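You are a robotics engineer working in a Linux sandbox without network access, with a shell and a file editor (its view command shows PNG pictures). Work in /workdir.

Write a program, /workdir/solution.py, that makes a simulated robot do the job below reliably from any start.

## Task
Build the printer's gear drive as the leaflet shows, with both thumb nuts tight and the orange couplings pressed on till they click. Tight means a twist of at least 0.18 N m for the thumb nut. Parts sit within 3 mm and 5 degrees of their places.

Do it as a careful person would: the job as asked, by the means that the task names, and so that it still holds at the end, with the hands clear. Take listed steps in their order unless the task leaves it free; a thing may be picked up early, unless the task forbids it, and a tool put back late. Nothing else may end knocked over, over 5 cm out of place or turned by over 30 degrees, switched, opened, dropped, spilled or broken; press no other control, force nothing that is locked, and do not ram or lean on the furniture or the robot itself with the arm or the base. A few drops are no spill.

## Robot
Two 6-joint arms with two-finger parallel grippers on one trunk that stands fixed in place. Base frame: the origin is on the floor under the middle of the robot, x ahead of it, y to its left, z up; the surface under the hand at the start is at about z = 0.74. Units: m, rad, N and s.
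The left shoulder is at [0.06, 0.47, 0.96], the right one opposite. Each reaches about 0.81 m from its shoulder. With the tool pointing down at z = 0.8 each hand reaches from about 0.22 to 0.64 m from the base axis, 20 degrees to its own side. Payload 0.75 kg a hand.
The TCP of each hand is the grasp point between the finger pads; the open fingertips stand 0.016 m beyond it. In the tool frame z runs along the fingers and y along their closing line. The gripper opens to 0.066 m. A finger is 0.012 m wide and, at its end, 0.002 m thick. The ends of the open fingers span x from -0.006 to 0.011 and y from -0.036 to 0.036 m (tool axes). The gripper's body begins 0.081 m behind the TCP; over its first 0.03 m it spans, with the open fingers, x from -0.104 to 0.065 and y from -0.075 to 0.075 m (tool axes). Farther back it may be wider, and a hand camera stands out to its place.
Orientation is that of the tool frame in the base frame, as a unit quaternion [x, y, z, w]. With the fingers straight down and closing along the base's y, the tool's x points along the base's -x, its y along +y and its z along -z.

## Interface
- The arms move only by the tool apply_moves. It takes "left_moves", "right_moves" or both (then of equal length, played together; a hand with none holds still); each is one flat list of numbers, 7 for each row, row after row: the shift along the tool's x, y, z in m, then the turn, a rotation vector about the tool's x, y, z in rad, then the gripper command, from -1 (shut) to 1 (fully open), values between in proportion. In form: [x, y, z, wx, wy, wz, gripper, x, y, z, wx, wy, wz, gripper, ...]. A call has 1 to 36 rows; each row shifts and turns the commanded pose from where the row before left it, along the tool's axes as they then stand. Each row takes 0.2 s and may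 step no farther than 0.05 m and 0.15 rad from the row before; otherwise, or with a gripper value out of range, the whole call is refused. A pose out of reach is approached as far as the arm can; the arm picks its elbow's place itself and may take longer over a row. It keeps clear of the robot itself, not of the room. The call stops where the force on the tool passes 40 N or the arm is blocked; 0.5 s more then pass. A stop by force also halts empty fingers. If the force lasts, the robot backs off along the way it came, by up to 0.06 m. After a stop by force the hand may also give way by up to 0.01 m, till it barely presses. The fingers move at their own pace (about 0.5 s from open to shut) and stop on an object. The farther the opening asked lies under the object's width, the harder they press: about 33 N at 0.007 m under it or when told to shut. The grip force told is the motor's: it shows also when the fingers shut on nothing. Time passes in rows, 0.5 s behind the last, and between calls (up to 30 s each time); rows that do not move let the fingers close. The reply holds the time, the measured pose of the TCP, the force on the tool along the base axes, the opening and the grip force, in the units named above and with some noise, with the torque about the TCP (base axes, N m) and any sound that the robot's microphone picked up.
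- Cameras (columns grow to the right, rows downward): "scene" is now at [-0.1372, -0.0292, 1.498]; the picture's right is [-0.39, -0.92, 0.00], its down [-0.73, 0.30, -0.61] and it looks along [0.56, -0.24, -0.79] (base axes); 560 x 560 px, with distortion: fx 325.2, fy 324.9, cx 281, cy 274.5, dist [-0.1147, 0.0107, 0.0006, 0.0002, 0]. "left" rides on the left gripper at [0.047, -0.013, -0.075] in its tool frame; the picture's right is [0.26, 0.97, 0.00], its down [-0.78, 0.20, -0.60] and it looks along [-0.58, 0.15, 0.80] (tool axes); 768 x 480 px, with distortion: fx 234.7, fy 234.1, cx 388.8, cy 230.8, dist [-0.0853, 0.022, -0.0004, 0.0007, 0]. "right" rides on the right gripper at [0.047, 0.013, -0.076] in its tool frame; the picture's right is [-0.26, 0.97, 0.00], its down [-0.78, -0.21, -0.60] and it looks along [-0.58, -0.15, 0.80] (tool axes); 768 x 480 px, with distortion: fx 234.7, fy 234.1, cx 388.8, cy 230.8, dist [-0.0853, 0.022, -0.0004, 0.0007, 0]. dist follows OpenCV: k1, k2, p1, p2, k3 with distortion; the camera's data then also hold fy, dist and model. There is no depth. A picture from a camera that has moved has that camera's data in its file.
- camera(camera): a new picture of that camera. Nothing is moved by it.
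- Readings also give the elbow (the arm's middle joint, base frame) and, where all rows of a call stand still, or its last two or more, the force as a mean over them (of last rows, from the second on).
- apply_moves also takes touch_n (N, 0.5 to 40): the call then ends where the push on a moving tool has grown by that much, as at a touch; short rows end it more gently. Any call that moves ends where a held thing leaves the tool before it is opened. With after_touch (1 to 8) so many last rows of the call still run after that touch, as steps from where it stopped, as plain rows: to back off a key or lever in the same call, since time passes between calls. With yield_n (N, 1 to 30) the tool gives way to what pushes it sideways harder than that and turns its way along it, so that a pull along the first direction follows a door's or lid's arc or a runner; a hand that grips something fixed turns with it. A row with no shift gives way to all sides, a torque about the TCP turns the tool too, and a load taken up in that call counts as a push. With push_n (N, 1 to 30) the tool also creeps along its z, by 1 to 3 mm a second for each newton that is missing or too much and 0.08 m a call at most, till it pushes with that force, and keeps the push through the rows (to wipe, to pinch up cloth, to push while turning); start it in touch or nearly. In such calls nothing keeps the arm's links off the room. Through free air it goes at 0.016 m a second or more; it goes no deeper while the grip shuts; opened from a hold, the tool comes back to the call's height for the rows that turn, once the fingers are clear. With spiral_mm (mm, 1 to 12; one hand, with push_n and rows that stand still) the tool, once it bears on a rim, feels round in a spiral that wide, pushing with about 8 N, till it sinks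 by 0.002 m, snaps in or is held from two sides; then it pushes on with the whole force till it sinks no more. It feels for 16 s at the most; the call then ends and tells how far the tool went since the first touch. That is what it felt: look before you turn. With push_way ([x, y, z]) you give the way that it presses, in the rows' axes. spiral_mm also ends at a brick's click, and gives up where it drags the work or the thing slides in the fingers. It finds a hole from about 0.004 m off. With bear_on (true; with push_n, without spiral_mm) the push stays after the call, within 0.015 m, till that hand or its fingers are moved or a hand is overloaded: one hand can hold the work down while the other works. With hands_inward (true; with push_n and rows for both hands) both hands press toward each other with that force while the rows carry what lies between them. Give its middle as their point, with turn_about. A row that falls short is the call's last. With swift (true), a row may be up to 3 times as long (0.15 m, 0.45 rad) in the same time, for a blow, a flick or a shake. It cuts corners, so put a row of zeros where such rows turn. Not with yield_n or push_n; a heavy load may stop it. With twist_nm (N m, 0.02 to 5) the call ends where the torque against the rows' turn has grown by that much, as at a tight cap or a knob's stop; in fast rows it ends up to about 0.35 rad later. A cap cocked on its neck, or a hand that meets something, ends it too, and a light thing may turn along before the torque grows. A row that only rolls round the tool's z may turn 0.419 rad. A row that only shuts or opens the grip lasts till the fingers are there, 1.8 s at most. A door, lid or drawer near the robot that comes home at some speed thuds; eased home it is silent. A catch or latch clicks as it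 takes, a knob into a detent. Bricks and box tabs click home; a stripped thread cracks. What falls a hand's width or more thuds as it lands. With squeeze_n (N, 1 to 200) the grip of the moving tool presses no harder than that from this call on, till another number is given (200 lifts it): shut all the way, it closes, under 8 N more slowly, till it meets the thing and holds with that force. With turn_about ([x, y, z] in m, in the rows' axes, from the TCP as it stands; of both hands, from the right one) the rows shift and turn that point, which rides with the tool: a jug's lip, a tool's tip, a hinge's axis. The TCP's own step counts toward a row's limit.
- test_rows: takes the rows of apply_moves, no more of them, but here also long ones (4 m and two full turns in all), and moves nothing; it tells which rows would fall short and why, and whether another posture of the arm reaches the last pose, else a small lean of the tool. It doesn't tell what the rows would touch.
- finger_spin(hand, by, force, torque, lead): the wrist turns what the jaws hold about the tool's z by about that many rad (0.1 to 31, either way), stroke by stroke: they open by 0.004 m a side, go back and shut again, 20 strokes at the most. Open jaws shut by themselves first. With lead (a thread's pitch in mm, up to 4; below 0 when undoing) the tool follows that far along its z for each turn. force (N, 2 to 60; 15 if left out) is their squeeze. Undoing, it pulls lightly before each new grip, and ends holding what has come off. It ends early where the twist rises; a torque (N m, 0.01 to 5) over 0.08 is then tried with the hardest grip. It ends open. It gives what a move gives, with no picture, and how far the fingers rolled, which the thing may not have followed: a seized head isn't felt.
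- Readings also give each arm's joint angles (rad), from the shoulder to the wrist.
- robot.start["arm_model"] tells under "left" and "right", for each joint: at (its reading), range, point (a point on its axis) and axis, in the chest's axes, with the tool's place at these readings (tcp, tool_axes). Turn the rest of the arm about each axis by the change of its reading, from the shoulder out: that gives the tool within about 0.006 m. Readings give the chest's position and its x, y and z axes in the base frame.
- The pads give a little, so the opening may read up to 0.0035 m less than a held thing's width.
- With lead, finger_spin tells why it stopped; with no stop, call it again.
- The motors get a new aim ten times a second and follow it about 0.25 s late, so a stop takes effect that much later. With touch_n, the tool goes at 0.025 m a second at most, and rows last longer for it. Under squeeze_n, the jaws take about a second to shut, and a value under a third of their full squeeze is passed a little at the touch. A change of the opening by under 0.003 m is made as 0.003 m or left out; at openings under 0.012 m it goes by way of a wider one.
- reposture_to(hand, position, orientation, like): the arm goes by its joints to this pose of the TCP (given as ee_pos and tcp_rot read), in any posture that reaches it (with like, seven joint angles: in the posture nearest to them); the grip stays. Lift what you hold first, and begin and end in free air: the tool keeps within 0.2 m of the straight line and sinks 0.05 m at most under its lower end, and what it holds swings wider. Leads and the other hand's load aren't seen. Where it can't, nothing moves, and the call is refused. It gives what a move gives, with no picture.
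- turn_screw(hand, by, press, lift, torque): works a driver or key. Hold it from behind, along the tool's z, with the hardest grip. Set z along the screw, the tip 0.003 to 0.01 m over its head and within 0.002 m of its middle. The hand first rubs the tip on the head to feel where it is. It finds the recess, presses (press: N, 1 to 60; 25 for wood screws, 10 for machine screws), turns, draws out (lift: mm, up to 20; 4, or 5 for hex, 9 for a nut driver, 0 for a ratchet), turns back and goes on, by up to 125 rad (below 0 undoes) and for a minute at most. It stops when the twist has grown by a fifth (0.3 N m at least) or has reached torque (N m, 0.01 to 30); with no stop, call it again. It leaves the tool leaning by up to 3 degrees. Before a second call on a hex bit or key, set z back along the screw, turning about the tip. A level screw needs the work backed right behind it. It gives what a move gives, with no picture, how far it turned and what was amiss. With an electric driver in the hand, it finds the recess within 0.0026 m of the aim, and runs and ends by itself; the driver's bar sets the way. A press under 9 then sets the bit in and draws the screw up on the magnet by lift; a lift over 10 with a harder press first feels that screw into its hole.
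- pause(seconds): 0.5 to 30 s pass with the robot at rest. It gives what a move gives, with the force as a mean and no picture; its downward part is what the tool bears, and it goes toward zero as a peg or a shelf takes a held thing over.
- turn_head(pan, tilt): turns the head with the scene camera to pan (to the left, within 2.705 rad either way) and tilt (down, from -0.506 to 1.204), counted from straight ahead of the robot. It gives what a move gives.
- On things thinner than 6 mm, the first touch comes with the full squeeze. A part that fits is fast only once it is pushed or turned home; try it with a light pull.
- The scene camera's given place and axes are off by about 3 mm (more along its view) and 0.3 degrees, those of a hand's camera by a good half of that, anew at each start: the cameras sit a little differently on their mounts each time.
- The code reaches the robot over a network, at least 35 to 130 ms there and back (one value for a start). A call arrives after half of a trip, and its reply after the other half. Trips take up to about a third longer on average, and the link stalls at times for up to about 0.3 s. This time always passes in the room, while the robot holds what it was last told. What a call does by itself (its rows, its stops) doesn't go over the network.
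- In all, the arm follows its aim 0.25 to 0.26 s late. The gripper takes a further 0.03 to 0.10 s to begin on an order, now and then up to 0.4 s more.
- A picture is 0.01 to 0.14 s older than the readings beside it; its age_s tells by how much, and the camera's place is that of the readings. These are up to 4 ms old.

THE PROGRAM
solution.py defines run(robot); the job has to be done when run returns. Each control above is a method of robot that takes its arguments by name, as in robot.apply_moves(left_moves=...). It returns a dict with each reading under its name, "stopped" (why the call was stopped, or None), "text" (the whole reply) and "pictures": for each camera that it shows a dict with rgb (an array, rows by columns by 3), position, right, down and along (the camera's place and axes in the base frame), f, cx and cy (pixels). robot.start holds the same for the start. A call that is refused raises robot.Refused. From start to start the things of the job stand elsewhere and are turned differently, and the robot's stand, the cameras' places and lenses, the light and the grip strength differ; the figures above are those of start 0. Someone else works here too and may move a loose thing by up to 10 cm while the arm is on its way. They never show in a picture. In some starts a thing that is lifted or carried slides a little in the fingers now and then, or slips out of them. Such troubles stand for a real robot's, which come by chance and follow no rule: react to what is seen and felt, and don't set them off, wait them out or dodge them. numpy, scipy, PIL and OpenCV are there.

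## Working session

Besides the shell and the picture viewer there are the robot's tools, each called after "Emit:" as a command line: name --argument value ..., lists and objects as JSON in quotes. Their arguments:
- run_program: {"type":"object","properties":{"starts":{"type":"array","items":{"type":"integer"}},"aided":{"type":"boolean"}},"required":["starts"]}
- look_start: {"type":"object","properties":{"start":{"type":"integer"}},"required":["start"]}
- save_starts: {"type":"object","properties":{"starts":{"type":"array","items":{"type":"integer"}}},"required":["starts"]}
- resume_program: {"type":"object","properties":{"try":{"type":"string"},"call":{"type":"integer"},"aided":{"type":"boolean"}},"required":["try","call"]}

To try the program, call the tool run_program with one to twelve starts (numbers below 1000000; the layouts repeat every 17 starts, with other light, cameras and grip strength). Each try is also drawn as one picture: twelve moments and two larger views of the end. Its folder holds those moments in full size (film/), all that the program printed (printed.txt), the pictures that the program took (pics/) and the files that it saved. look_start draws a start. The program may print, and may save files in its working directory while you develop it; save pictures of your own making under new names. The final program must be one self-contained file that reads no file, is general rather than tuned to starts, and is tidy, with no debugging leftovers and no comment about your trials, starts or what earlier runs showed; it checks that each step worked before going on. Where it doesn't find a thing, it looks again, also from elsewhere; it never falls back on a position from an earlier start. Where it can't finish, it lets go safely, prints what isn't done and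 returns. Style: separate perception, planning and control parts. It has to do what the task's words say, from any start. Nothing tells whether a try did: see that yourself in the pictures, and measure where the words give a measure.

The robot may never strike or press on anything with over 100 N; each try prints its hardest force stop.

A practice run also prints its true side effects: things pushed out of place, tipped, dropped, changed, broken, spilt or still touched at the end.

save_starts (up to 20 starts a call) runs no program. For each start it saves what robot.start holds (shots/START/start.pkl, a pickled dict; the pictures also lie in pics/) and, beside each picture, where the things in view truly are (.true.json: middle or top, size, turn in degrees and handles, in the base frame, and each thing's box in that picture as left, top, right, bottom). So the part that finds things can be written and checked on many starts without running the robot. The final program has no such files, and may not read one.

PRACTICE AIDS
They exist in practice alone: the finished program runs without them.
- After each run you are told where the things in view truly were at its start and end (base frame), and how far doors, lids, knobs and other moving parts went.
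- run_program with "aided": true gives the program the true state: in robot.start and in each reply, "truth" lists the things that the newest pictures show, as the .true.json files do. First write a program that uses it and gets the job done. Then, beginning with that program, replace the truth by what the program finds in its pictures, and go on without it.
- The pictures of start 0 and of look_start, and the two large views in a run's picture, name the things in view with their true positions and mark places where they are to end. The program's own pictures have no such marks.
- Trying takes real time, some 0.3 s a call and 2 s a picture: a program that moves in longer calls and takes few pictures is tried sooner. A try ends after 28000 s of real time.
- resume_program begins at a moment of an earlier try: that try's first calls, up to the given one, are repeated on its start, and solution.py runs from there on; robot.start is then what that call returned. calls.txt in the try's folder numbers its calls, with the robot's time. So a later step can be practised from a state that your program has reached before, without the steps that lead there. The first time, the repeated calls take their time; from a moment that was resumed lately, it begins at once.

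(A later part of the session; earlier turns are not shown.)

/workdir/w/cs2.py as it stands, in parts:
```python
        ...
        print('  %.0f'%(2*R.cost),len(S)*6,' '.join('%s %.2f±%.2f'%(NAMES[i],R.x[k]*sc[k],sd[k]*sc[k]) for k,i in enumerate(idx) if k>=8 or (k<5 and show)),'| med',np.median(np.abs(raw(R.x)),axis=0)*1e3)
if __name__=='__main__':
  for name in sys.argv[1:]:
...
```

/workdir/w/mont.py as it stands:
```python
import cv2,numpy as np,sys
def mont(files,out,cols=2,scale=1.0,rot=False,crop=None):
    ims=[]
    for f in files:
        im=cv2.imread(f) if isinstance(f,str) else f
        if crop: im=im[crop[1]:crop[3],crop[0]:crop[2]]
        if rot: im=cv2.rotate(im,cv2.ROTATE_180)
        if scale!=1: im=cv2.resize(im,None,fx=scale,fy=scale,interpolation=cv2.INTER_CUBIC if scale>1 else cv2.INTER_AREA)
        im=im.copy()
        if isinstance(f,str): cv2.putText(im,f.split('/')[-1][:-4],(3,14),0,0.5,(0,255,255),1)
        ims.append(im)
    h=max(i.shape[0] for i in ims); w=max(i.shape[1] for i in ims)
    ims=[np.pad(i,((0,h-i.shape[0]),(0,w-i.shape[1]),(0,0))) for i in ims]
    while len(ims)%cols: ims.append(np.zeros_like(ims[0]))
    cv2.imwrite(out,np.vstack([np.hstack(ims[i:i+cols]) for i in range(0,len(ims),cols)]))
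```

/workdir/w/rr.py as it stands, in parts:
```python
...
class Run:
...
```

```bash
cd /workdir && grep -E "search|not where|^ pick .*nut" runs/019_start2{07,09,11,12,15,16}/out.txt | grep -E "nut" | cut -c1-150; cat src/50_parts.py; cat w/off.py | head -60
```

```text
runs/019_start207/out.txt: pick right thumb nut [ 451.94 -514.74] -6.31 0.0 25.0 611.9
runs/019_start207/out.txt:   search thumb nut [ 232. -292.] 0.58
runs/019_start207/out.txt: pick right thumb nut [ 232. -292.] 174.26 0.0 9.6 843.1
runs/019_start207/out.txt:thumb nut at the other end: the thumb nut is not where it was seen
runs/019_start207/out.txt: pick left thumb nut [570.48 225.71] -25.2 0.0 89.84 873.8
runs/019_start207/out.txt: pick right thumb nut [359.23   0.3 ] 56.61 0.0 31.6 906.0
runs/019_start207/out.txt:   search thumb nut [ 232. -288.] 0.57
runs/019_start209/out.txt: pick right thumb nut [ 618.04 -439.12] 3.12 0.0 17.6 544.2
runs/019_start209/out.txt:   search thumb nut [ 232. -596.] 0.46
runs/019_start209/out.txt: pick right thumb nut [ 232. -596.] -176.13 0.0 9.6 761.0
runs/019_start209/out.txt:thumb nut at the other end: the thumb nut is not where it was seen
runs/019_start209/out.txt: pick left thumb nut [495.61 125.39] -38.8 0.0 29.0 790.5
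runs/019_start209/out.txt: pick right thumb nut [369.1    0.95] 56.61 0.0 57.46 821.2
runs/019_start211/out.txt: pick left thumb nut [503.77 248.74] -26.77 0.0 98.08 384.5
runs/019_start211/out.txt: pick right thumb nut [369.91   0.16] 56.42 0.0 43.15 546.0
runs/019_start211/out.txt:   search thumb nut [ 232. -296.] 0.51
runs/019_start211/out.txt: pick right thumb nut [ 232. -296.] 174.96 0.0 9.6 794.3
runs/019_start211/out.txt:thumb nut at the other end: the thumb nut is not where it was seen
runs/019_start211/out.txt: pick right thumb nut [ 617.5 -158.9] 29.06 22.0 16.87 852.7
runs/019_start211/out.txt: pick right thumb nut [ 589.97 -409.16] 6.5 0.0 26.75 873.7
runs/019_start212/out.txt: pick right thumb nut [ 469.1  -524.58] -7.86 0.0 43.57 479.5
runs/019_start212/out.txt:   search thumb nut [ 236. -604.] 0.46
runs/019_start212/out.txt: pick right thumb nut [ 236. -604.] -169.15 0.0 9.6 704.7
runs/019_start212/out.txt:thumb nut at the other end: the thumb nut is not where it was seen
runs/019_start212/out.txt: pick right thumb nut [309.53  90.97] 66.95 8.0 42.23 763.2
runs/019_start212/out.txt: pick right thumb nut [289.3   50.06] 67.21 0.0 30.08 789.2
runs/019_start215/out.txt: pick right thumb nut [ 528.34 -511.29] -4.89 0.0 55.14 752.6
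runs/019_start215/out.txt:   search thumb nut [ 232. -292.] 0.54
runs/019_start215/out.txt: pick right thumb nut [ 232. -292.] 174.19 0.0 9.6 1038.5
runs/019_start215/out.txt:thumb nut at the other end: the thumb nut is not where it was seen
runs/019_start215/out.txt: pick left thumb nut [474.49  46.72] -45.53 8.0 73.19 1069.2
runs/019_start215/out.txt: pick right thumb nut [391.16 -29.56] 52.15 0.0 28.75 1102.2
runs/019_start215/out.txt:   search thumb nut [ 232. -296.] 0.59
runs/019_start216/out.txt: pick right thumb nut [ 411.68 -554.64] -13.71 0.0 113.58 613.3
runs/019_start216/out.txt:   search thumb nut [ 232. -296.] 0.54
runs/019_start216/out.txt: pick right thumb nut [ 232. -296.] 175.99 0.0 9.6 836.8
runs/019_start216/out.txt:thumb nut at the other end: the thumb nut is not where it was seen
runs/019_start216/out.txt: pick left thumb nut [597.06  36.86] -38.57 36.0 51.18 866.9
runs/019_start216/out.txt:thumb nut at the other end: the thumb nut is not where it was seen
runs/019_start216/out.txt: pick left thumb nut [597.2   36.78] -38.57 36.0 51.03 916.4
runs/019_start216/out.txt: pick right thumb nut [410.04 -30.47] 51.78 0.0 26.0 946.3
runs/019_start216/out.txt:   search thumb nut [ 236. -296.] 0.49
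# ---- the round parts

def tint_distance(tint, other, spread=TINT_SPREAD):
    return np.linalg.norm((tint - np.asarray(other)) / spread, axis=-1)


def stack_solids(kind, pose):
    return [transform(pose, np.vstack([circle(12) * 1.04 * radius + UP * z for z in (low, top)]))
            for radius, low, top in kind.stack]


def behind_stack(stack, eye, points):
    """Which of the sight lines from the eye through the points meet one of the cylinders."""
    rays = points - eye
    met = np.zeros(len(points), bool)
    for radius, low, top in stack:
        first, last = (eye[:2] + rays[:, :2] * ((z - eye[2]) / rays[:, 2])[:, None] for z in (top, low))
        run = last - first
        share = np.clip(-(first * run).sum(axis=1) / ((run * run).sum(axis=1) + 1e-12), 0, 1)
        met |= np.linalg.norm(first + share[:, None] * run, axis=1) < radius
    return met


def stack_outline(stack, pose):
    """The outline of stacked cylinders against their background, seen from the camera's origin."""
    eye = inverse(pose)[:3, 3]
    points, tangents, outward = [], [], []
    for radius, low, top in stack:
        ring = circle(int(24 + radius / MM * 2))
        for z in (low, top):
            points.append(ring * radius + UP * z)
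            tangents.append(np.cross(UP, ring))
            outward.append(ring)
        if np.hypot(*eye[:2]) > radius:
            for side in (-1, 1):
                angle = np.arctan2(eye[1], eye[0]) + side * np.arccos(radius / np.hypot(*eye[:2]))
                heights = np.arange(low + MM, top, 2 * MM)[:, None]
                outward.append(np.tile([np.cos(angle), np.sin(angle), 0], (len(heights), 1)))
                points.append(outward[-1] * radius + UP * heights)
                tangents.append(np.tile(UP, (len(heights), 1)))
    points, tangents, outward = (np.vstack(rows) for rows in (points, tangents, outward))
    free = ~behind_stack(stack, eye, points + 0.1 * MM * outward)
    return points[free], tangents[free], outward[free]


def bore_outline(kind):
    ring = circle(24)
    return ring * BORE_RADIUS + UP * kind.height, np.cross(UP, ring), -ring


STANDING = spread_information([30 * MM, 30 * MM, 0.01 * MM], 1e-4)


def fit_silhouette(view, image, kind, guess, reaches, mask=None):
    """Fits a standing part to an image that is high where it is, and then to the picture's own edges."""
    def outline(pose):
        return stack_outline(kind.stack, pose)

    rough = fit_outline(view, image, outline, guess, STANDING, reaches, 0.2, mask, 1.0)
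    return fit_outline(view, view.smooth, outline, rough.pose, STANDING, (2, 2), 8, mask, 0.5, guess)


def fit_bore(view, kind, guess, reaches):
    return fit_outline(view, view.smooth.sum(axis=2), lambda pose: bore_outline(kind), guess, STANDING,
                       reaches, 12, swell=1.0)


def fit_held(view, kind, guess):
    """A part between the fingers, by what shows against any background: its bore, or else its colour."""
    if kind.has_bore:
        return fit_bore(view, kind, guess, (3, 2, 2))
    return fit_outline(view, view.tint[..., 0] - view.tint[..., 1], lambda pose: stack_outline(kind.stack, pose),
                       guess, STANDING, (3, 2, 2), 0.3, swell=1.0)


@dataclass(eq=False)
class Part:
    """A round part that stands on the mat."""
    kind: Kind
    place: np.ndarray
    weight: float = 0.0

    @property
    def pose(self):
        return level_pose(*self.place, TABLE_Z)


def match_blob(view, kind, pixels, inside):
    """Puts a part where its outline covers a blob best. Gives its place and the share of overlap."""
    eye = view.pose[:3, 3]
    ground = view.on_level(pixels, TABLE_Z)
    middle = view.on_level(pixels[inside].mean(axis=0), TABLE_Z + kind.height / 3)[0]
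    place = np.r_[middle[:2], TABLE_Z]
    for _ in range(3):
        covered = behind_stack(kind.stack, eye - place, ground - place)
        if not covered.any():
            return place[:2], 0.0
        place = place + ground[inside].mean(axis=0) - ground[covered].mean(axis=0)
    return place[:2], (covered & inside).sum() / (covered | inside).sum()


def sight_parts(view, solids):
    """The parts that stand free on the mat in a picture. What lies behind the solids is left out."""
    hidden = view.hidden | view.mask_of(solids)
    edge = ndimage.binary_dilation(hidden, border_value=1)
    labels, _ = ndimage.label(ndimage.binary_fill_holes((view.off_mat > 0.6) & ~hidden))
    parts = []
    for number, window in enumerate(ndimage.find_objects(labels), 1):
        size = max(side.stop - side.start for side in window)
        if not 6 <= size <= 220:
            continue
        window = tuple(slice(max(side.start - size // 3, 0), side.stop + size // 3, 1 + size // 40) for side in window)
        blob, seen = labels[window] == number, ~hidden[window]
        core = ndimage.binary_erosion(blob, iterations=1 + (size > 20))
        if not core.any() or (blob & edge[window]).sum() > 0.4 * np.sqrt(blob.sum()):
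            continue
        rows, columns = np.indices(blob.shape)
        pixels = (np.dstack([columns, rows]) * window[0].step + [window[1].start, window[0].start])[seen]
        sight = view.on_level(pixels[blob[seen]].mean(axis=0), TABLE_Z)[0] - view.pose[:3, 3]
        if np.hypot(*sight[:2]) > -1.8 * sight[2]:
            continue
        tint = np.median(view.tint[window][core], axis=0)
        blob = ndimage.binary_fill_holes(blob & (view.tint[window][..., :2] @ tint[:2] > 0.4 * tint[:2] @ tint[:2]))
        options = []
        for kind in KINDS:
            strangeness = tint_distance(tint, kind.tint)
            if strangeness < 4.5 and blob[seen].any():
                place, overlap = match_blob(view, kind, pixels, blob[seen])
                options.append(Part(kind, place, overlap - 0.5 - 0.012 * strangeness ** 2))
        best = max(options, key=lambda part: part.weight, default=None)
        if best and best.weight > 0:
            best.weight *= min(1.0, 0.25 / np.linalg.norm(sight)) ** 2
            parts.append(best)
    return parts


def merge_sightings(sightings):
    """One part for each place where some were seen, of the kind that most of the weight speaks for."""
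    parts, rest = [], sorted(sightings, key=lambda part: -part.weight)
    while rest:
        group = [part for part in rest if np.linalg.norm(part.place - rest[0].place) < 16 * MM]
        rest = [part for part in rest if part not in group]
        kind = max(KINDS, key=lambda kind: sum(part.weight for part in group if part.kind is kind))
        places, weights = zip(*[(part.place, part.weight) for part in group if part.kind is kind])
        parts.append(Part(kind, np.average(places, axis=0, weights=weights), sum(weights)))
    return sorted(parts, key=lambda part: -part.weight)


def likeness(view, kind):
    """From 0 to 1 for each pixel: how well its colour suits that kind of part, in light or shade."""
    return np.clip(1.6 - 0.4 * tint_distance(view.tint, kind.tint, TINT_SPREAD * (1.2, 1.2, 1.8)), 0, 1) * view.off_mat


def search_by_colour(views, kind, solids, allowed):
    """Looks for a part that does not stand free, as a patch of its colour and size in the allowed cells."""
    layers = np.array([from_above(view, likeness(view, kind), TABLE_Z + kind.waist, view.mask_of(solids))
                       for view in views])
    count = np.isfinite(layers).sum(axis=0)
    evidence = np.nansum(layers, axis=0) / np.maximum(count, 2)
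    reach = int(kind.radius / GRID_STEP) + 6
    distance = np.hypot(*np.mgrid[-reach:reach + 1, -reach:reach + 1]) * GRID_STEP - kind.radius
    inside, ring = distance < -MM, (distance > 6 * MM) & (distance < 16 * MM)
    scores = cv2.filter2D(evidence, -1, inside / inside.sum() - ring / ring.sum(), borderType=cv2.BORDER_CONSTANT)
    cell = np.unravel_index((scores * allowed).argmax(), scores.shape)
    print('   search', kind.name, GRID[cell] / MM, scores[cell])  # dev
    return Part(kind, GRID[cell].copy()) if scores[cell] * allowed[cell] > 0.42 else None


def locate_part(view, part, solids):
    """The exact place of a part in a close picture, or None if it doesn't stand about where it is thought to."""
    kind = part.kind
    near = [seen.place for seen in sight_parts(view, solids)
            if seen.kind is kind and np.linalg.norm(seen.place - part.place) < 20 * MM]
    guess, mask = level_pose(*(near[0] if near else part.place), TABLE_Z), view.mask_of(solids)
    image = view.off_mat if near else likeness(view, kind)
    fit = fit_silhouette(view, image, kind, inverse(view.pose) @ guess, (12, 6, 3, 2), mask)
    place = (view.pose @ fit.pose)[:2, 3]
    body = view.silhouette(stack_solids(kind, fit.pose)) & ~view.hidden & ~mask
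    if fit.inliers < 12 or not body.any() or np.linalg.norm(place - guess[:2, 3]) > 10 * MM:
        return None
    filled, tint = view.off_mat[body].mean(), np.median(view.tint[body], axis=0)
    top = fit_bore(view, kind, fit.pose, (3, 2, 2)) if kind.has_bore else fit
    print('   locate', len(near), fit.inliers, fit.expected, top.inliers, top.expected, filled, tint_distance(tint, kind.tint), (guess[:2, 3] - part.place) / MM, (place - guess[:2, 3]) / MM, (top.pose - fit.pose)[:3, 3] / MM)  # dev
    upright = top.support > 0.6 and np.linalg.norm((top.pose - fit.pose)[:3, 3]) < 2.5 * MM
    return place if upright and filled > 0.75 and tint_distance(tint, kind.tint) < 4.5 else None


def seat_is_filled(view, plate, seat):
    """Whether a part is on its pin: by its colour, or by its teeth if it is as pale as the plate. None if unseen."""
    kind, pose = seat.kind, plate @ seat.pose
    if kind is WHITE:
        points = circle(240) * (kind.radius - MM) + UP * kind.stack[0][2]
    else:
        points = circle(24) * (kind.grip_width / 2 + BORE_RADIUS + MM) / 2 + UP * kind.height
    pixels = view.pixels_of(transform(pose, points))
    in_sight = ~view.blocked(pixels)
    if in_sight.mean() < 0.4:
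        return None
    tints = view.sample(view.tint, pixels[in_sight])
    if kind is WHITE:
        return np.median(np.abs(tints[2:, 2] - tints[:-2, 2])) > 0.05
    tint = np.median(tints, axis=0)
    return tint_distance(tint, kind.tint) < tint_distance(tint, METAL_TINT)


def seen_bare(views, part):
    """Whether some picture shows the bare mat where the part stood."""
    points = transform(part.pose, circle(6) * 0.6 * part.kind.radius + UP * 4 * MM)
    for view in views:
        pixels = view.pixels_of(points)
        if not view.blocked(pixels).any() and view.sample(view.off_mat, pixels).mean() < 0.3:
            return True
    return False


def foreign_cells(views, solids):
    """The cells of the grid where something stands that is neither the mat nor one of the solids."""
    layers = np.array([from_above(view, view.off_mat, TABLE_Z, view.mask_of(solids, 4)) for view in views])
    foreign = (np.isfinite(layers).sum(axis=0) >= 2) & ~(layers < 0.5).any(axis=0)
    return ndimage.binary_opening(foreign, np.ones((5, 5)))
import sys,pickle,glob,json,os; sys.path.insert(0,'/workdir/w')
from libd import *
from mont import mont
np.set_printoptions(precision=2,suppress=True,linewidth=200)
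class R: pass
def arm_for(start,side='right'):
    r=R(); r.start=pickle.load(open(f'/workdir/shots/{start%17}/start.pkl','rb')); return Arm(r,side)
def pic(path):
    j=json.load(open(path+'.json')); j['rgb']=cv2.imread(path+'.png')[...,::-1]; return j
def rectify(v,pose,x0,x1,y0,y1,z=0,res=0.0002):
    "pose: object in camera frame"
    X,Y=np.meshgrid(np.arange(x0,x1,res),np.arange(y1,y0,-res))
    uv=v.project(transform(pose,np.stack([X,Y,X*0+z],-1))).astype(np.float32)
    return cv2.remap(v.rgb[...,::-1].copy(),uv[...,0],uv[...,1],cv2.INTER_CUBIC)
def calib(run,start,skip=(),n=6,xy=None):
    a=arm_for(start); files=sorted(glob.glob(f'/workdir/runs/{run}/pics/*_right.png'))[1:]
    views=[]
    for f in files:
        v=a.view_of(pic(f[:-4])); v.name=os.path.basename(f)[:3]; a.joints=v.joints; views.append(v)
    m,sup=locate_fingers(views[:12],a.calibration.told_mount,0.0659); a.calibration.mount=a.calibration.finger_mount=m
    print('mount',(m[:3,3]-a.calibration.told_mount[:3,3])*1e3,sup)
    plate=level_pose(*xy[:2],PLATE_Z,xy[2]*DEG)
    for i,v in enumerate(views[:n]):
        if i in skip: continue
        a.calibration.place(v)
        f=fit_plate(v,inverse(v.pose)@plate,spread_information(.05,.3),(30,15,8,4,2,2) if i==0 else (12,6,3,2,2)); v.fit=f
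        plate=a.calibration.learn(v,f,plate,[.02,.02,.1]); a.calibration.place(v)
        print('cal',v.name,f.inliers,f.expected,a.calibration.offsets/DEG,plate[:2,3]*1e3,round(yaw_of(plate)/DEG,2),to_twist(inverse(v.pose@f.pose)@plate)*1e3)
    for v in views: a.calibration.place(v)
    print(a.calibration.spread/DEG, to_twist(inverse(m)@a.calibration.mount)*1e3)
    return a,views,plate
def side_view(v,pose,xy,half,z0,z1,res=.0001,grid=.005):
    "pose: frame in camera; vertical plane through xy facing the camera"
    c=inverse(pose)[:3,3]; d=np.r_[c[:2]-xy,0]; el=np.degrees(np.arctan2(c[2]-(z0+z1)/2,np.linalg.norm(d))); dist=np.linalg.norm(c-np.r_[xy,(z0+z1)/2]); s=np.cross(UP,unit(d))
    U,Z=np.meshgrid(np.arange(-half,half,res),np.arange(z1,z0,-res))
    uv=v.project(transform(pose,np.r_[xy,0]+U[...,None]*s+Z[...,None]*UP))
    im=cv2.remap(v.rgb[...,::-1].copy(),uv[...,0].astype(np.float32),uv[...,1].astype(np.float32),cv2.INTER_CUBIC)
    bad=v.blocked(uv).mean()
    for z in np.arange(np.ceil(z0/grid)*grid,z1,grid):
        r=int(round((z1-z)/res)); cv2.line(im,(0,r),(12 if round(z/grid)%2 else 24,r),(0,0,255),1); cv2.line(im,(im.shape[1]-12,r),(im.shape[1],r),(0,0,255),1)
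    for u in np.arange(-np.floor(half/grid)*grid,half,grid):
        k=int(round((u+half)/res)); cv2.line(im,(k,0),(k,14 if abs(u)<1e-6 else 7),(0,0,255),1); cv2.line(im,(k,im.shape[0]-(14 if abs(u)<1e-6 else 7)),(k,im.shape[0]),(0,0,255),1)
    cv2.putText(im,'%.0f'%el,(2,30),0,.5,(255,0,0),1)
    return im,el,dist,bad
NAME={'black drum gear':BLACK,'tall blue gear':BLUE,'red double gear':RED,'yellow idler gear':YELLOW,'brass spacer':SPACER,'drive coupling':COUPLING,'thumb nut':NUT,'white double gear':WHITE,'green fuser gear':GREEN}
def overlay(v,pose,pts,half=70,z=3,centre=None):
    c=v.project(transform(pose,pts)); m=np.rint(c.mean(0) if centre is None else centre).astype(int)
    M=np.array([[z,0,-(m[0]-half)*z],[0,z,-(m[1]-half)*z]],float)
    im=cv2.warpAffine(v.rgb[...,::-1].copy(),M,(2*half*z,2*half*z),flags=cv2.INTER_CUBIC)
    for p in (c-m+half)*z: cv2.circle(im,tuple(np.rint(p*8).astype(int)),8,(255,0,255),-1,cv2.LINE_AA,3)
    return im
```

```bash
cd /workdir && grep -A3 "pick left thumb nut \[597" runs/019_start216/out.txt | cut -c1-160; echo; sed -n 492,600p runs/019_start207/out.txt | grep -v "^   # " | cut -c1-170
```

```text
 pick left thumb nut [597.06  36.86] -38.57 36.0 51.18 866.9
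   # 671
   locate 1 62 64 24 24 0.75 0.61 [ 2.21 -1.05] [-3.24  1.1 ] [ 0.02 -0.13 -0.38]
thumb nut at the other end: the thumb nut is not where it was seen
--
 pick left thumb nut [597.2   36.78] -38.57 36.0 51.03 916.4
   # 700
   locate 1 62 64 24 24 0.78 0.54 [ 1.23 -0.43] [-2.45  0.61] [ 0.09 -0.1  -0.33]
   at [-0.31 -0.33  0.52 -3.15 -0.21  0.17] [ 8.7 -6.8 -5.4]

   engage [0.97 0.63 3.4 ] [ 0.7  -0.86  1.19] [-8.  -2.6 12.6]
   plate 67 69 [-0.3  -0.26  0.26 -0.31  0.05 -1.44]
   devlook 24 28 [ 1.53 -0.55  0.89] [ 1.48 -0.78  0.89]
   hold 23 28 [0.27 0.08 0.  ] 19.0
   plate 93 125 [ 0.32 -0.06 -0.16  1.69  3.35  0.2 ]
   engage [-0.43  1.21  1.81] [-0.04 -0.97  1.05] [-4.  -2.8 13.3]
   plate 67 68 [-0.5  -0.05  0.39 -0.16  0.13 -1.6 ]
   devlook 23 28 [ 1.04 -0.79  0.87] [ 0.99 -1.04  0.87]
   hold 22 28 [0.26 0.05 0.  ] 19.0
   plate 94 126 [-0.05  0.24  0.01  0.55  4.65  0.06]
   engage [0.01 0.36 7.3 ] [ 0.84 -0.7   1.26] [-0.9 -1.1 14.9]
   plate 69 71 [-0.5  -0.13  0.16 -0.11  0.2  -1.68]
   devlook 24 28 [ 2.11 -0.2   0.84] [ 2.05 -0.45  0.84]
   hold 21 26 [0.31 0.04 0.  ] 18.8
   plate 104 126 [-0.2   0.1   0.11 -0.85  4.06  0.44]
   engage [-0.53 -0.52  2.09] [-0.11 -3.96  1.03] [0.1 0.2 9.6]
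   plate 59 76 [-0.47 -0.2   0.3  -0.34  0.13 -2.42]
   devlook 20 27 [ 0.8  -3.25  0.89] [ 0.84 -3.64  0.89]
coupling of the black gear: the coupling of the black gear did not find its pin
TROUBLE 1196.6
   put [ 506.86 -478.35] [ 0.06 -0.18 -1.57] [-11.9   0.7   4.3] 18.8
   plate 163 165 [-0.67  1.81 -0.17  4.87 -1.12 22.35]
   plate 199 216 [ 0.46 -0.36  0.03  3.78  0.71 -0.15]
   search orange coupling [288. 224.] 0.4
layout [ 462.68 -204.64] 109.27 cover None 2 parts, least weight 0.0
coupling of the black gear 1254.0
   plate 154 158 [-0.43  0.27 -0.5   4.22 -2.55  2.02]
 pick right orange coupling [ 505.01 -478.28] -1.02 0.0 63.61 1258.1
   locate 1 55 61 55 61 1.0 1.18 [-0.35  0.25] [-0.22  0.26] [0. 0. 0.]
   at [-0.42  0.24 -0.77 -3.43  2.44 -2.69] [-3.8 -1.2  3.9]
   shut 18.8
   held [ 4.83  0.6  19.71] 25 31 [ 4.65 -0.08 19.6 ] 26 31 [ 4.48 -0.13 19.61]
   hold 24 31 [ 0.39  0.09 -0.  ] 18.8
   plate 116 126 [ 0.77 -0.14  0.02 -0.    2.4   0.89]
   engage [0.   1.29 1.7 ] [-1.43  0.31 -1.23] [-4.3 -2.5  9.3]
   press [ 3.99  0.03 15.82] [ 4.1  3.2 11.8] 
   press [ 4.    0.04 15.65] [ 0.1  0.3 15.7] 
   press [ 3.98  0.19 15.1 ] [-9.5 -3.8 17. ] 
   HEARD 864 snap
   press [ 3.88  0.04 11.05] [ 4.9  2.3 15.9] snap
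   plate 156 162 [-0.81 -0.08 -0.58 -0.99 -1.04 -1.52]
MARK 869
coupling of the green gear 1286.2
 pick left orange coupling [288. 224.] -46.12 0.0 27.89 1225.3
   locate 1 56 62 56 62 1.0 0.98 [-1.08  2.99] [-0.36  0.18] [0. 0. 0.]
   at [-0.2   0.5  -0.33  4.48  5.85 -1.27] [ 2.1 -1.8  5.1]
   shut 18.7
   put [291.61  37.03] [-0.44 -1.4  -0.15] [ 1.3 -2.9  4.9] 18.7
 pick right orange coupling [290.39  41.42] 64.75 0.0 32.96 1290.3
   locate 1 59 62 59 62 1.0 0.59 [-0.43 -0.25] [-0.25 -0.27] [0. 0. 0.]
   at [ 0.38 -0.55  0.32 -0.84 -0.43  1.32] [ 0.7  5.3 -7.6]
   shut 19.0
   held [ 4.21  0.05 22.37] 24 30 [ 2.57 -0.65 22.46] 26 30 [ 2.57 -0.8  22.46]
   hold 22 30 [0.09 0.11 0.  ] 19.0
   plate 138 160 [ 0.01  0.27 -0.04 -0.42  0.08 -0.28]
   engage [ 0.46 -0.17  5.62] [ 0.08  0.22 -3.86] [1.9 1.3 6.2]
   press [ 2.09  1.59 18.64] [ 0.1  0.5 11.7] 
   press [ 2.09  1.5  18.57] [ 4.2  3.7 16.5] 
   press [ 2.1   1.54 18.62] [-5.3 -3.1 18.6] 
   press [ 2.19  1.53 18.62] [-7.7 -6.  22. ] 
   press [ 1.87  1.69 17.76] [ 2.5  2.7 24.9] 
   HEARD 911 thud
   plate 211 217 [ 0.08  0.01 -0.38  5.09 -1.56  0.06]
coupling of the green gear: the coupling of the green gear is not on its shaft
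TROUBLE 1343.7
   plate 166 168 [-0.51  1.81  0.11  4.52 -2.91 23.17]
   plate 196 217 [ 0.4  -0.11 -0.05  3.08  0.06 -0.86]
   search orange coupling [656. -52.] 0.56
layout [ 462.4  -204.63] 109.28 cover None 1 parts, least weight 0.0
coupling of the green gear 1388.2
```

```bash
cd /workdir && sed -n 405,445p runs/019_start212/out.txt | cut -c1-170; echo; sed -n 612,672p runs/019_start215/out.txt | cut -c1-170
```

```text
   nip -2.25 0.3 24.1
   nip -2.23 0.4 24.1
   nip -2.19 0.35 24.1
   nip -2.16 0.4 24.1
   nip -2.13 0.38 24.1
   nip -2.1 0.34 24.1
   nip -2.05 0.36 24.1
   nip -2.02 0.36 24.4
   nip -1.99 0.38 24.4
   nip -1.94 0.31 24.1
   nip -1.89 0.31 24.1
   stroke -0.77 [-0.46  0.47  1.13] [-0.2 -0.6  0.7] 0.31 24.1 True
   # 633
   plate 97 103 [-0.87 -1.02 -0.05  0.54  0.03 -7.07]
MARK 633
coupling of the black gear 942.4
 pick right orange coupling [ 504.92 -622.44] -19.4 0.0 102.46 942.4
   # 635
   locate 1 53 61 53 61 1.0 0.7 [ 0.2  -0.02] [-0.07 -0.07] [0. 0. 0.]
   at [ 0.46 -0.12  0.43  3.17 -2.82 -2.62] [-5.4  0.8 -2.6]
   shut 18.3
   # 641
   held [ 4.16 -0.57 19.57] 24 29 [ 3.21 -0.31 19.86] 24 29 [ 3.1  -0.37 19.86]
   # 645
   hold 19 28 [-0.2   0.06 -0.  ] 18.3
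   plate 158 159 [ 0.13  0.02  0.15 -0.26 -0.17 -0.19]
   engage [-0.59 -0.14  2.68] [-1.38  1.   -2.27] [ 4.6  3.8 10.1]
   press [ 4.23  0.98 17.51] [-1.3 -0.7 11.7] 
   press [ 4.33  1.05 17.42] [ 1.2  1.6 16.7] 
   press [ 4.36  1.15 17.21] [ 1.6  1.8 20. ] 
   press [ 4.05  1.32 16.17] [ 3.3  3.2 21. ] 
   press [ 4.04  1.31 15.98] [-3.  -1.  22.8] 
   press [ 3.94  1.31 15.79] [-6.3 -3.8 23.7] 
   # 661
   plate 157 158 [-0.23  0.18  0.09 -0.68 -0.    0.46]
coupling of the black gear: the coupling of the black gear is not on its shaft
TROUBLE 974.6
   # 664
   # 666
   # 668
   # 671

   nip -2.12 0.46 24.1
   nip -2.05 0.14 24.1
   stroke -4.14 [ 2.37 -2.63  1.1 ] [-6.  -3.2 -1.1] 0.14 24.1 True
   # 940
   plate 97 99 [  1.59  -3.4    0.07   0.1   -0.14 -27.52]
MARK 940
coupling of the black gear 1363.6
 pick right orange coupling [ 297.67 -408.78] 13.87 0.0 34.6 1363.6
   # 942
   locate 1 53 62 53 62 1.0 1.14 [1.69 1.14] [-0.31 -0.05] [0. 0. 0.]
   at [-0.59 -0.54 -1.24 -6.37  1.95  8.86] [  5.6   2.7 -10.3]
   shut 18.5
   # 951
   held [ 4.16 -0.47 20.97] 26 30 [ 4.18 -0.32 20.63] 26 30 [ 4.16 -0.33 20.63]
   # 955
   hold 27 31 [0.03 0.16 0.  ] 18.5
   plate 158 158 [-0.24  0.38  0.55 -1.35 -0.38  1.38]
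   engage [-0.31  0.25  6.01] [ 0.51  0.05 -2.5 ] [-3.8 -2.7  7.6]
   press [ 4.14 -0.71 16.2 ] [-4.7 -4.   9.5] 
   press [ 4.12 -0.81 15.86] [ 1.4  0.2 12.8] 
   press [ 4.15 -1.03 15.13] [ 0.2  0.2 15.4] 
   press [ 4.16 -1.14 14.64] [ 4.   1.3 17.9] 
   HEARD 963 snap
   press [ 3.97 -1.04 10.01] [ 0.9 -0.9 15.5] snap
   # 968
   plate 158 159 [ 0.09 -0.38  0.26 -1.06 -0.25 -0.31]
MARK 968
coupling of the green gear 1393.9
 pick right orange coupling [632.63 -73.51] 54.19 42.0 14.7 1393.9
   # 970
   locate 1 54 62 54 62 1.0 2.49 [0.7  1.89] [-0.37 -0.51] [0. 0. 0.]
   at [ 0.1   0.07  0.25 -1.57  0.86  2.69] [21.3 12.7 -8.1]
   shut 18.5
   put [397.71 -33.32] [ 9.82 -5.91 -0.83] [-3.6 -6.9  8.1] 18.5
 pick right orange coupling [389.02 -23.44] 52.7 0.0 31.6 1419.1
   # 990
   locate 0 28 35 28 35 1.0 0.72 [0. 0.] [4.49 1.95] [0. 0. 0.]
coupling of the green gear: the fingers met something above the orange coupling
TROUBLE 1430.0
   # 999
   # 1001
   # 1003
   # 1007
   # 1009
   # 1012
   # 1016
   # 1020
   # 1023
   # 1027
   # 1030
   plate 0 0 [-0. -0.  0.  0. -0. -0.]
coupling of the green gear: the plate is not where it was
TROUBLE 1543.1
   # 1034
   # 1036
   # 1038
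coupling of the green gear: the right arm stopped in row 10 (right hand): the force on the tool passed its limit at 40 N (the readings are from after the stop); the comma
TROUBLE 1562.7
coupling of the green gear: the right arm stopped in row 3 (right hand): the force on the tool passed its limit at 40 N (the readings are from after the stop); the comman
TROUBLE 1565.1
Stopped: coupling of the green gear failed 4 times. Not done: coupling of the green gear.
```

```bash
cd /workdir && sed -n 478,586p runs/019_start207/out.txt | grep -E "#|held|engage|press" | tr '\n' ';' | cut -c1-1500; cat w/mont.py; cat > w/t6.py <<'EOF'
from rr import *
def crop(r,c,x0=250,x1=520,y0=150,y1=400,z=2):
    im=cv2.imread(r.files[c])[y0:y1,x0:x1]; im=cv2.resize(im,None,fx=z,fy=z,interpolation=cv2.INTER_CUBIC); cv2.putText(im,f'{r.n}:{c}',(4,18),0,.6,(0,0,255),2); return im
if __name__=='__main__':
    ims=[]
    for a in sys.argv[2:]:
        n,cs=a.split(':'); r=Run(n)
        ims+=[crop(r,int(c)) for c in cs.split(',')]
    k=3; ims+=[ims[0]*0]*(-len(ims)%k)
    cv2.imwrite(sys.argv[1],np.vstack([np.hstack(ims[i:i+k]) for i in range(0,len(ims),k)]))
EOF
```

```text
   # 758;   # 760;   # 769;   held [ 2.22 -0.25 18.79] 23 27 [ 2.79 -0.07 18.72] 20 27 [ 2.67 -0.15 18.72];   # 773;   engage [0.97 0.63 3.4 ] [ 0.7  -0.86  1.19] [-8.  -2.6 12.6];   # 779;   # 782;   engage [-0.43  1.21  1.81] [-0.04 -0.97  1.05] [-4.  -2.8 13.3];   # 788;   # 791;   engage [0.01 0.36 7.3 ] [ 0.84 -0.7   1.26] [-0.9 -1.1 14.9];   # 795;   # 798;   engage [-0.53 -0.52  2.09] [-0.11 -3.96  1.03] [0.1 0.2 9.6];   # 804;   # 821;   # 823;   # 825;   # 828;   # 830;   # 832;   # 834;   # 836;   # 838;   # 840;   # 842;   # 844;   # 846;   # 851;   held [ 4.83  0.6  19.71] 25 31 [ 4.65 -0.08 19.6 ] 26 31 [ 4.48 -0.13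 19.61];   # 855;   engage [0.   1.29 1.7 ] [-1.43  0.31 -1.23] [-4.3 -2.5  9.3];   press [ 3.99  0.03 15.82] [ 4.1  3.2 11.8] ;   press [ 4.    0.04 15.65] [ 0.1  0.3 15.7] ;   press [ 3.98  0.19 15.1 ] [-9.5 -3.8 17. ] ;   press [ 3.88  0.04 11.05] [ 4.9  2.3 15.9] snap;   # 869;   # 872;   # 889;   # 897;   held [ 4.21  0.05 22.37] 24 30 [ 2.57 -0.65 22.46] 26 30 [ 2.57 -0.8  22.46];   # 901;   engage [ 0.46 -0.17  5.62] [ 0.08  0.22 -3.86] [1.9 1.3 6.2];   press [ 2.09  1.59 18.64] [ 0.1  0.5 11.7] ;   press [ 2.09  1.5  18.57] [ 4.2  3.7 16.5] ;   press [ 2.1   1.54 18.62] [-5.3 -3.1 18.6] ;   press [ 2.19  1.53 18.62] [-7.7 -6.  22. ] ;   press [ 1.87  1.69 17.76] [ 2.5  2.7 24.9] ;   # 914;   # 917;   # 919;
import cv2,numpy as np,sys
def mont(files,out,cols=2,scale=1.0,rot=False,crop=None):
    ims=[]
    for f in files:
        im=cv2.imread(f) if isinstance(f,str) else f
        if crop: im=im[crop[1]:crop[3],crop[0]:crop[2]]
        if rot: im=cv2.rotate(im,cv2.ROTATE_180)
        if scale!=1: im=cv2.resize(im,None,fx=scale,fy=scale,interpolation=cv2.INTER_CUBIC if scale>1 else cv2.INTER_AREA)
        im=im.copy()
        if isinstance(f,str): cv2.putText(im,f.split('/')[-1][:-4],(3,14),0,0.5,(0,255,255),1)
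        ims.append(im)
    h=max(i.shape[0] for i in ims); w=max(i.shape[1] for i in ims)
    ims=[np.pad(i,((0,h-i.shape[0]),(0,w-i.shape[1]),(0,0))) for i in ims]
    while len(ims)%cols: ims.append(np.zeros_like(ims[0]))
    cv2.imwrite(out,np.vstack([np.hstack(ims[i:i+cols]) for i in range(0,len(ims),cols)]))
```

```bash
cd /workdir/w && python3 t6.py /tmp/a.png 019_start207:773,779,804,897,901,914 019_start212:641,645,661
```

```text
(no output)
```

View /tmp/a.png

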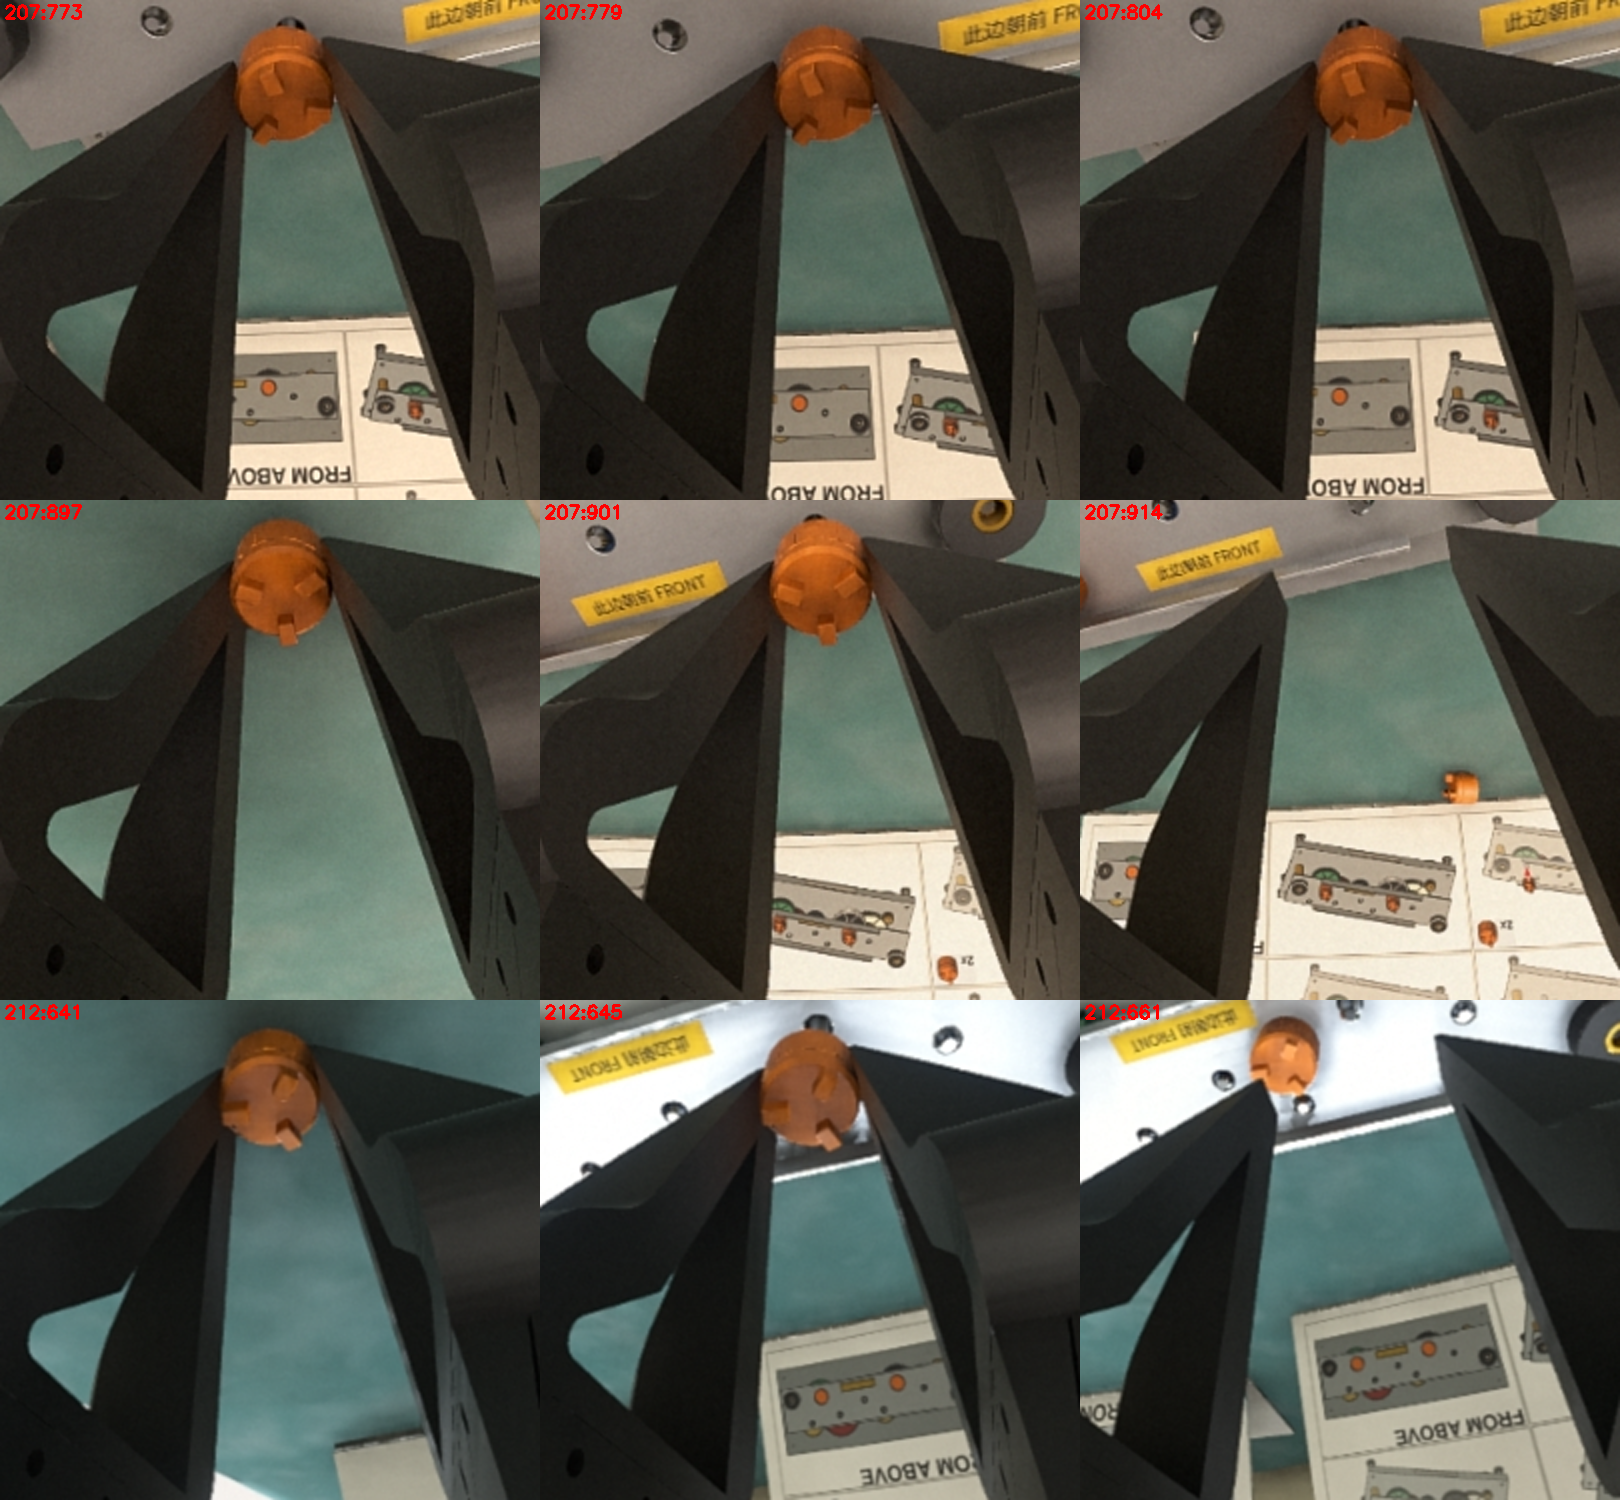

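```bash
cd /workdir && for r in runs/018_start20{1,4,5} runs/019_start2{06,09,10,11,14,20}; do echo == $r; awk '/^coupling of/{f=1} f' $r/out.txt | grep -E "^coupling|held|engage|press|onto|thud" | sed -E 's/ +/ /g; s/press \[ ?([-0-9.]+) +([-0-9.]+) +([-0-9.]+) ?\] \[ ?([-0-9.]+) +([-0-9.]+) +([-0-9.]+) ?\]/p\3:\6/; s/held .*\] [0-9]+ [0-9]+ (\[.*\])/held\1/; s/coupling of the (black|green) gear [0-9.]+/\n\1/' | tr '\n' ' ' | sed -E 's/ (black|green) +held/\n\1 held/g' | cut -c1-900; echo; done
```

```text
== runs/018_start201

black held[ 3.58 -0.38 19.63]  engage [ 0.68 -0.12 4.08] [-0.48 0.12 -3.05] [-0.3 -0.1 7.2]  p-4.37:10.9   p-6.23:12.4   p-7.03:14.6   p-7.49:15.8   p-11.57:16.3 snap 
green held[ 5.22 -0.43 22.86]  engage [ 0.9 -1.74 1.03] [ 0.03 0.27 -0.46] [-2.2 -0.9 10.8]  engage [0.55 0.15 3.73] [ 0.18 0.47 -1.85] [1.8 0.5 9. ]  p-4.05:11.8   p-4.97:14.   p-5.38:17.9   p-5.91:19.3   p-9.97:18.7 snap 

== runs/018_start204

black held[ 2.45 -0.68 21.68]  engage [-0.28 0.63 4.16] [ 0.57 0.16 -2.25] [-1.8 -0.9 5.5]  p-4.02:7.5   p-5.01:9.1   p-6.9:8.6   p-7.33:13.8   p-7.97:16.5   p-8.33:19.5   p-8.54:22.4   p-10.63:22.6   p-10.91:24.3  coupling of the black gear: the coupling of the black gear did not click 
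black held[ 3.49 -0.33 20.1 ]  engage [ 0. -0.07 4. ] [ 0.48 0.84 -1.59] [ 0.6 -0.4 8. ]  p-3.72:11.1   p-5.04:12.4   p-5.81:13.1   p-6.68:15.5   p-7.06:20.   p-10.93:17.6 snap 
green held[ 4.3 -0.32 21.33]  engage [-0.32 -0.33 4.95] [ 0.45 0.71 -2.16] [ 1.1 -1. 9.5]  p-4.01:7.1   p-4.77:10.7   p-5.28:14.2   p-5.94:15.4   p-6.29:19.3   p-10.66:16.3 snap 

== runs/018_start205

black held[ 4.18 -0.17 19.13]  engage [0.28 0.37 2.7 ] [ 0.04 0.83 -2.04] [-8.8 -3.4 4.7]  p-3.29:7.8   p-4.64:7.9   p-5.45:14.   p-6.01:15.7   p-6.47:19.4   p-10.87:17.4 snap 
green held[ 4.96 -0.14 20.41]  engage [ 0.69 -0.02 5.55] [-0.16 0.83 -2.58] [ 2.7 -0.6 8.1]  p-3.69:8.9   p-5.26:11.   p-6.15:11.7   p-6.52:15.   p-7.17:18.4   p-11.:17.9 snap 

== runs/019_start206

black held[ 4.15 -0.45 20.86]  engage [-0.05 -0.55 4.07] [-0.54 -0.17 -2.1 ] [-0.5 -0.2 7.9]  p16.53:9.3   p16.11:10.9   p15.2:13.6   onto [ -0.16 2.14 -14.11] [1.1 0.2 4.1]  onto [ 0.04 -0.97 -5.9 ] [ 2.6 -0.5 6.1]  onto [-0.57 -3.67 -5.16] [ 5.3 3.1 11.8]  onto [-0.42 -2.66 -4.85] [-10.4 -2.4 13.3]  p19.99:16.1   p16.04:16. snap 
green held[ 4.53 -0.29 21.41]  engage [-0.36 -1.02 2.83] [ 0.11 -0.57 -0.77] [ 0.4 0.1 10.9]  engage [ 0.28 -0.1 4.85] [-0.01 0.12 -0.77] [-13.4 -8. 8.9]  engage [-0.1 -0.62 2.71] [ 0.76 -2.14 1.82] [ 7.2 3.5 13. ] coupling of the green gear: the orange coupling has slid in the fingers 
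green held[ 3.48 -0.28 16.15]  engage [-0.54 0.01 5.49] [ 1.71 -1.48 -0.08] [-4. -2.6 10.7]  engage [-0.44 -0.13 3.68] [ 1.66 -1.12 0.25] [ 1.2 0.4 10.3]  engage [-1.7 -0.05 2.25] [-0.17 -0.41 -2.1 ] [-8.1 -5. 5.3]  p13.07:9.1   p11.36:11.9   onto [ -0.59 -0.86 -11.43] [1.2 0.8 5.1]  onto [ 0.54 -0.98 -6.93] [2.3 0.7 7. ]  onto [-0.14 -3.57 -6.11] [ 5.7 4.6 11.6]  onto [ 0.11 -4.19 -5.71] [ 7.2 7.2 15.3]  p21.24:18.4   p21.03:22.4   p21.03:23.8   p20.83:27.2   p20.67:30.5   p20.47:36.  coupling of the green gear: the coupling of the green gear did not click  green  onto [ -2.52 -2.47 -13.72] [1.7 1.3 3.9]  onto [-0.23 -0.41 -6.48] [3.4 0.5 2.3]  onto [-0.32 -0.3 -6.38] [-2.4 -1.1 7.7]  onto [-1.26 -2.9 -5.42] [ 4.9 3.6 16. ]  p20.95:17.5   p20.85:16.9   p16.08:21.4 snap 

== runs/019_start209

black held[ 2.92 -0.24 19.56]  engage [-0.12 -0.63 5.72] [-0.46 -0.57 -2.17] [2.2 0.6 7. ]  p15.29:5.4   p13.87:7.6   p13.7:15.4   p13.01:18.4   p12.62:19.3   p8.42:17.7 snap 
green held[ 4.48 -0.36 19.98]  engage [ 0.87 -0.21 2.82] [-0.03 -0.96 -1.75] [3.5 0. 7. ]  p16.16:9.2   p14.69:11.7   p13.99:14.6   p13.68:17.3   p9.03:15.8 snap 

== runs/019_start210

black held[ 2.93 -0.1 18.57]  engage [-0.39 -0.06 2.33] [-0.52 0.05 -1.79] [-3.4 -1.8 6.2]  p15.34:9.5   p14.05:8.6   p13.47:13.5   p12.84:16.5   p12.45:18.8   p8.32:19.5 snap 
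green held[ 1.59 -0.43 18.29]  engage [0.74 0.86 2.51] [-0.04 0.04 -2.29] [-0.9 0.9 7.4]  p14.5:7.8   p12.6:10.5   p11.92:14.6   p11.19:17.   p6.79:15.9 snap 

== runs/019_start211

black held[ 3.66 -0.2 19.09]  engage [ 0.53 -0.53 2.95] [-0.75 -0.71 -0.77] [-0.2 0.1 9.7]  engage [-0.54 0.25 4.84] [-0.35 -0.69 -2.2 ] [ 0.5 -0.9 9.2]  p15.14:11.3   p14.48:11.5   p13.73:14.6   p13.21:20.4   p9.14:15.3 snap 
green held[ 4.3 -0.45 18.82]  engage [-0.56 0.05 2.05] [-0.26 -0.08 -0.77] [-0.1 0.6 7.5]  engage [-0.34 0.55 3.85] [-0.22 -0.77 -0.82] [ 0.4 0.2 10.5]  p14.73:10.5   p13.74:13.2   p12.88:16.3   p12.46:18.6   p8.13:20. snap 

== runs/019_start214

black held[ 2.08 -0.13 18.17]  engage [1.17 0.58 3.09] [-0.27 0.46 -2.52] [ 1.6 -0.4 6.9]  p13.34:8.   p12.78:9.6   p11.88:14.4   p11.:15.3   p10.68:21.6   p6.69:19. snap 
green held[ 2.83 -0.27 19.42]  engage [ 0.11 -0.56 5.42] [-0.12 0.55 -2.21] [-0.2 0. 9.2]  p14.82:12.1   p13.88:14.1   p13.34:16.6   p12.87:18.7   p8.84:18. snap 

== runs/019_start220

black held[ 4.05 -0.29 20.83]  engage [-1.44 0.25 2.74] [ 0.28 0.69 -1.78] [-2.9 -0.9 7.1]  p17.74:8.3   p16.31:10.6   p15.64:12.5   p14.67:16.5   p14.57:18.7   p10.21:18.4 snap 
green held[ 2.99 -0.16 19.09]  engage [0.61 0.28 5.66] [-0.09 0.68 -2.06] [2.2 0.2 8.9]  p13.86:12.6   p13.79:14.5   p13.31:17.   p8.63:16.6 snap 
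```

```bash
cd /workdir/w && python3 -c "
from rr import *
r=Run('019_start215')
cs=[970,990,999,1001,1003,1007,1009,1012,1030]
mont([r.files[c] for c in cs],'/tmp/a.png',3,.7)
"; sed -n 968,1042p ../runs/019_start215/calls.txt | awk '{printf "%s:%s:%s ",$1,$2,substr($4,1,3)}'; cat ../runs/019_start215/printed.txt | cut -c1-600
```

```text
968:1394.0:cam 969:1398.7:app 970:1398.9:cam 971:1399.9:app 972:1400.8:app 973:1401.6:app 974:1402.7:app 975:1403.6:app 976:1404.4:app 977:1405.3:app 978:1406.3:app 979:1407.4:app 980:1411.0:app 981:1411.9:app 982:1412.7:app 983:1414.0:app 984:1414.8:app 985:1415.8:app 986:1417.0:app 987:1418.0:app 988:1419.1:app 989:1427.3:app 990:1427.4:cam 991:1429.2:app 992:1430.0:app 993:1431.2:app 994:1432.0:app 995:1433.4:app 996:1441.5:app 997:1442.7:app 998:1446.8:app 999:1447.0:cam 1000:1450.7:app 1001:1450.8:cam 1002:1452.9:app 1003:1453.0:cam 1004:1455.3:app 1005:1463.2:app 1006:1464.1:app 1007:1464.2:cam 1008:1470.5:app 1009:1470.7:cam 1010:1478.6:app 1011:1481.2:app 1012:1481.4:cam 1013:1489.3:app 1014:1496.7:app 1015:1497.6:app 1016:1497.7:cam 1017:1502.1:app 1018:1510.0:app 1019:1513.4:app 1020:1513.5:cam 1021:1516.1:app 1022:1520.9:app 1023:1521.1:cam 1024:1524.6:app 1025:1532.5:app 1026:1533.9:app 1027:1534.0:cam 1028:1542.0:app 1029:1543.1:app 1030:1543.2:cam 1031:1545.3:app 1032:1547.2:app 1033:1551.3:app 1034:1551.4:cam 1035:1555.1:app 1036:1555.2:cam 1037:1557.3:app 1038:1557.4:cam 1039:1559.8:app 1040:1562.7:app 1041:1565.1:app 1042:1572.1:app 
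```

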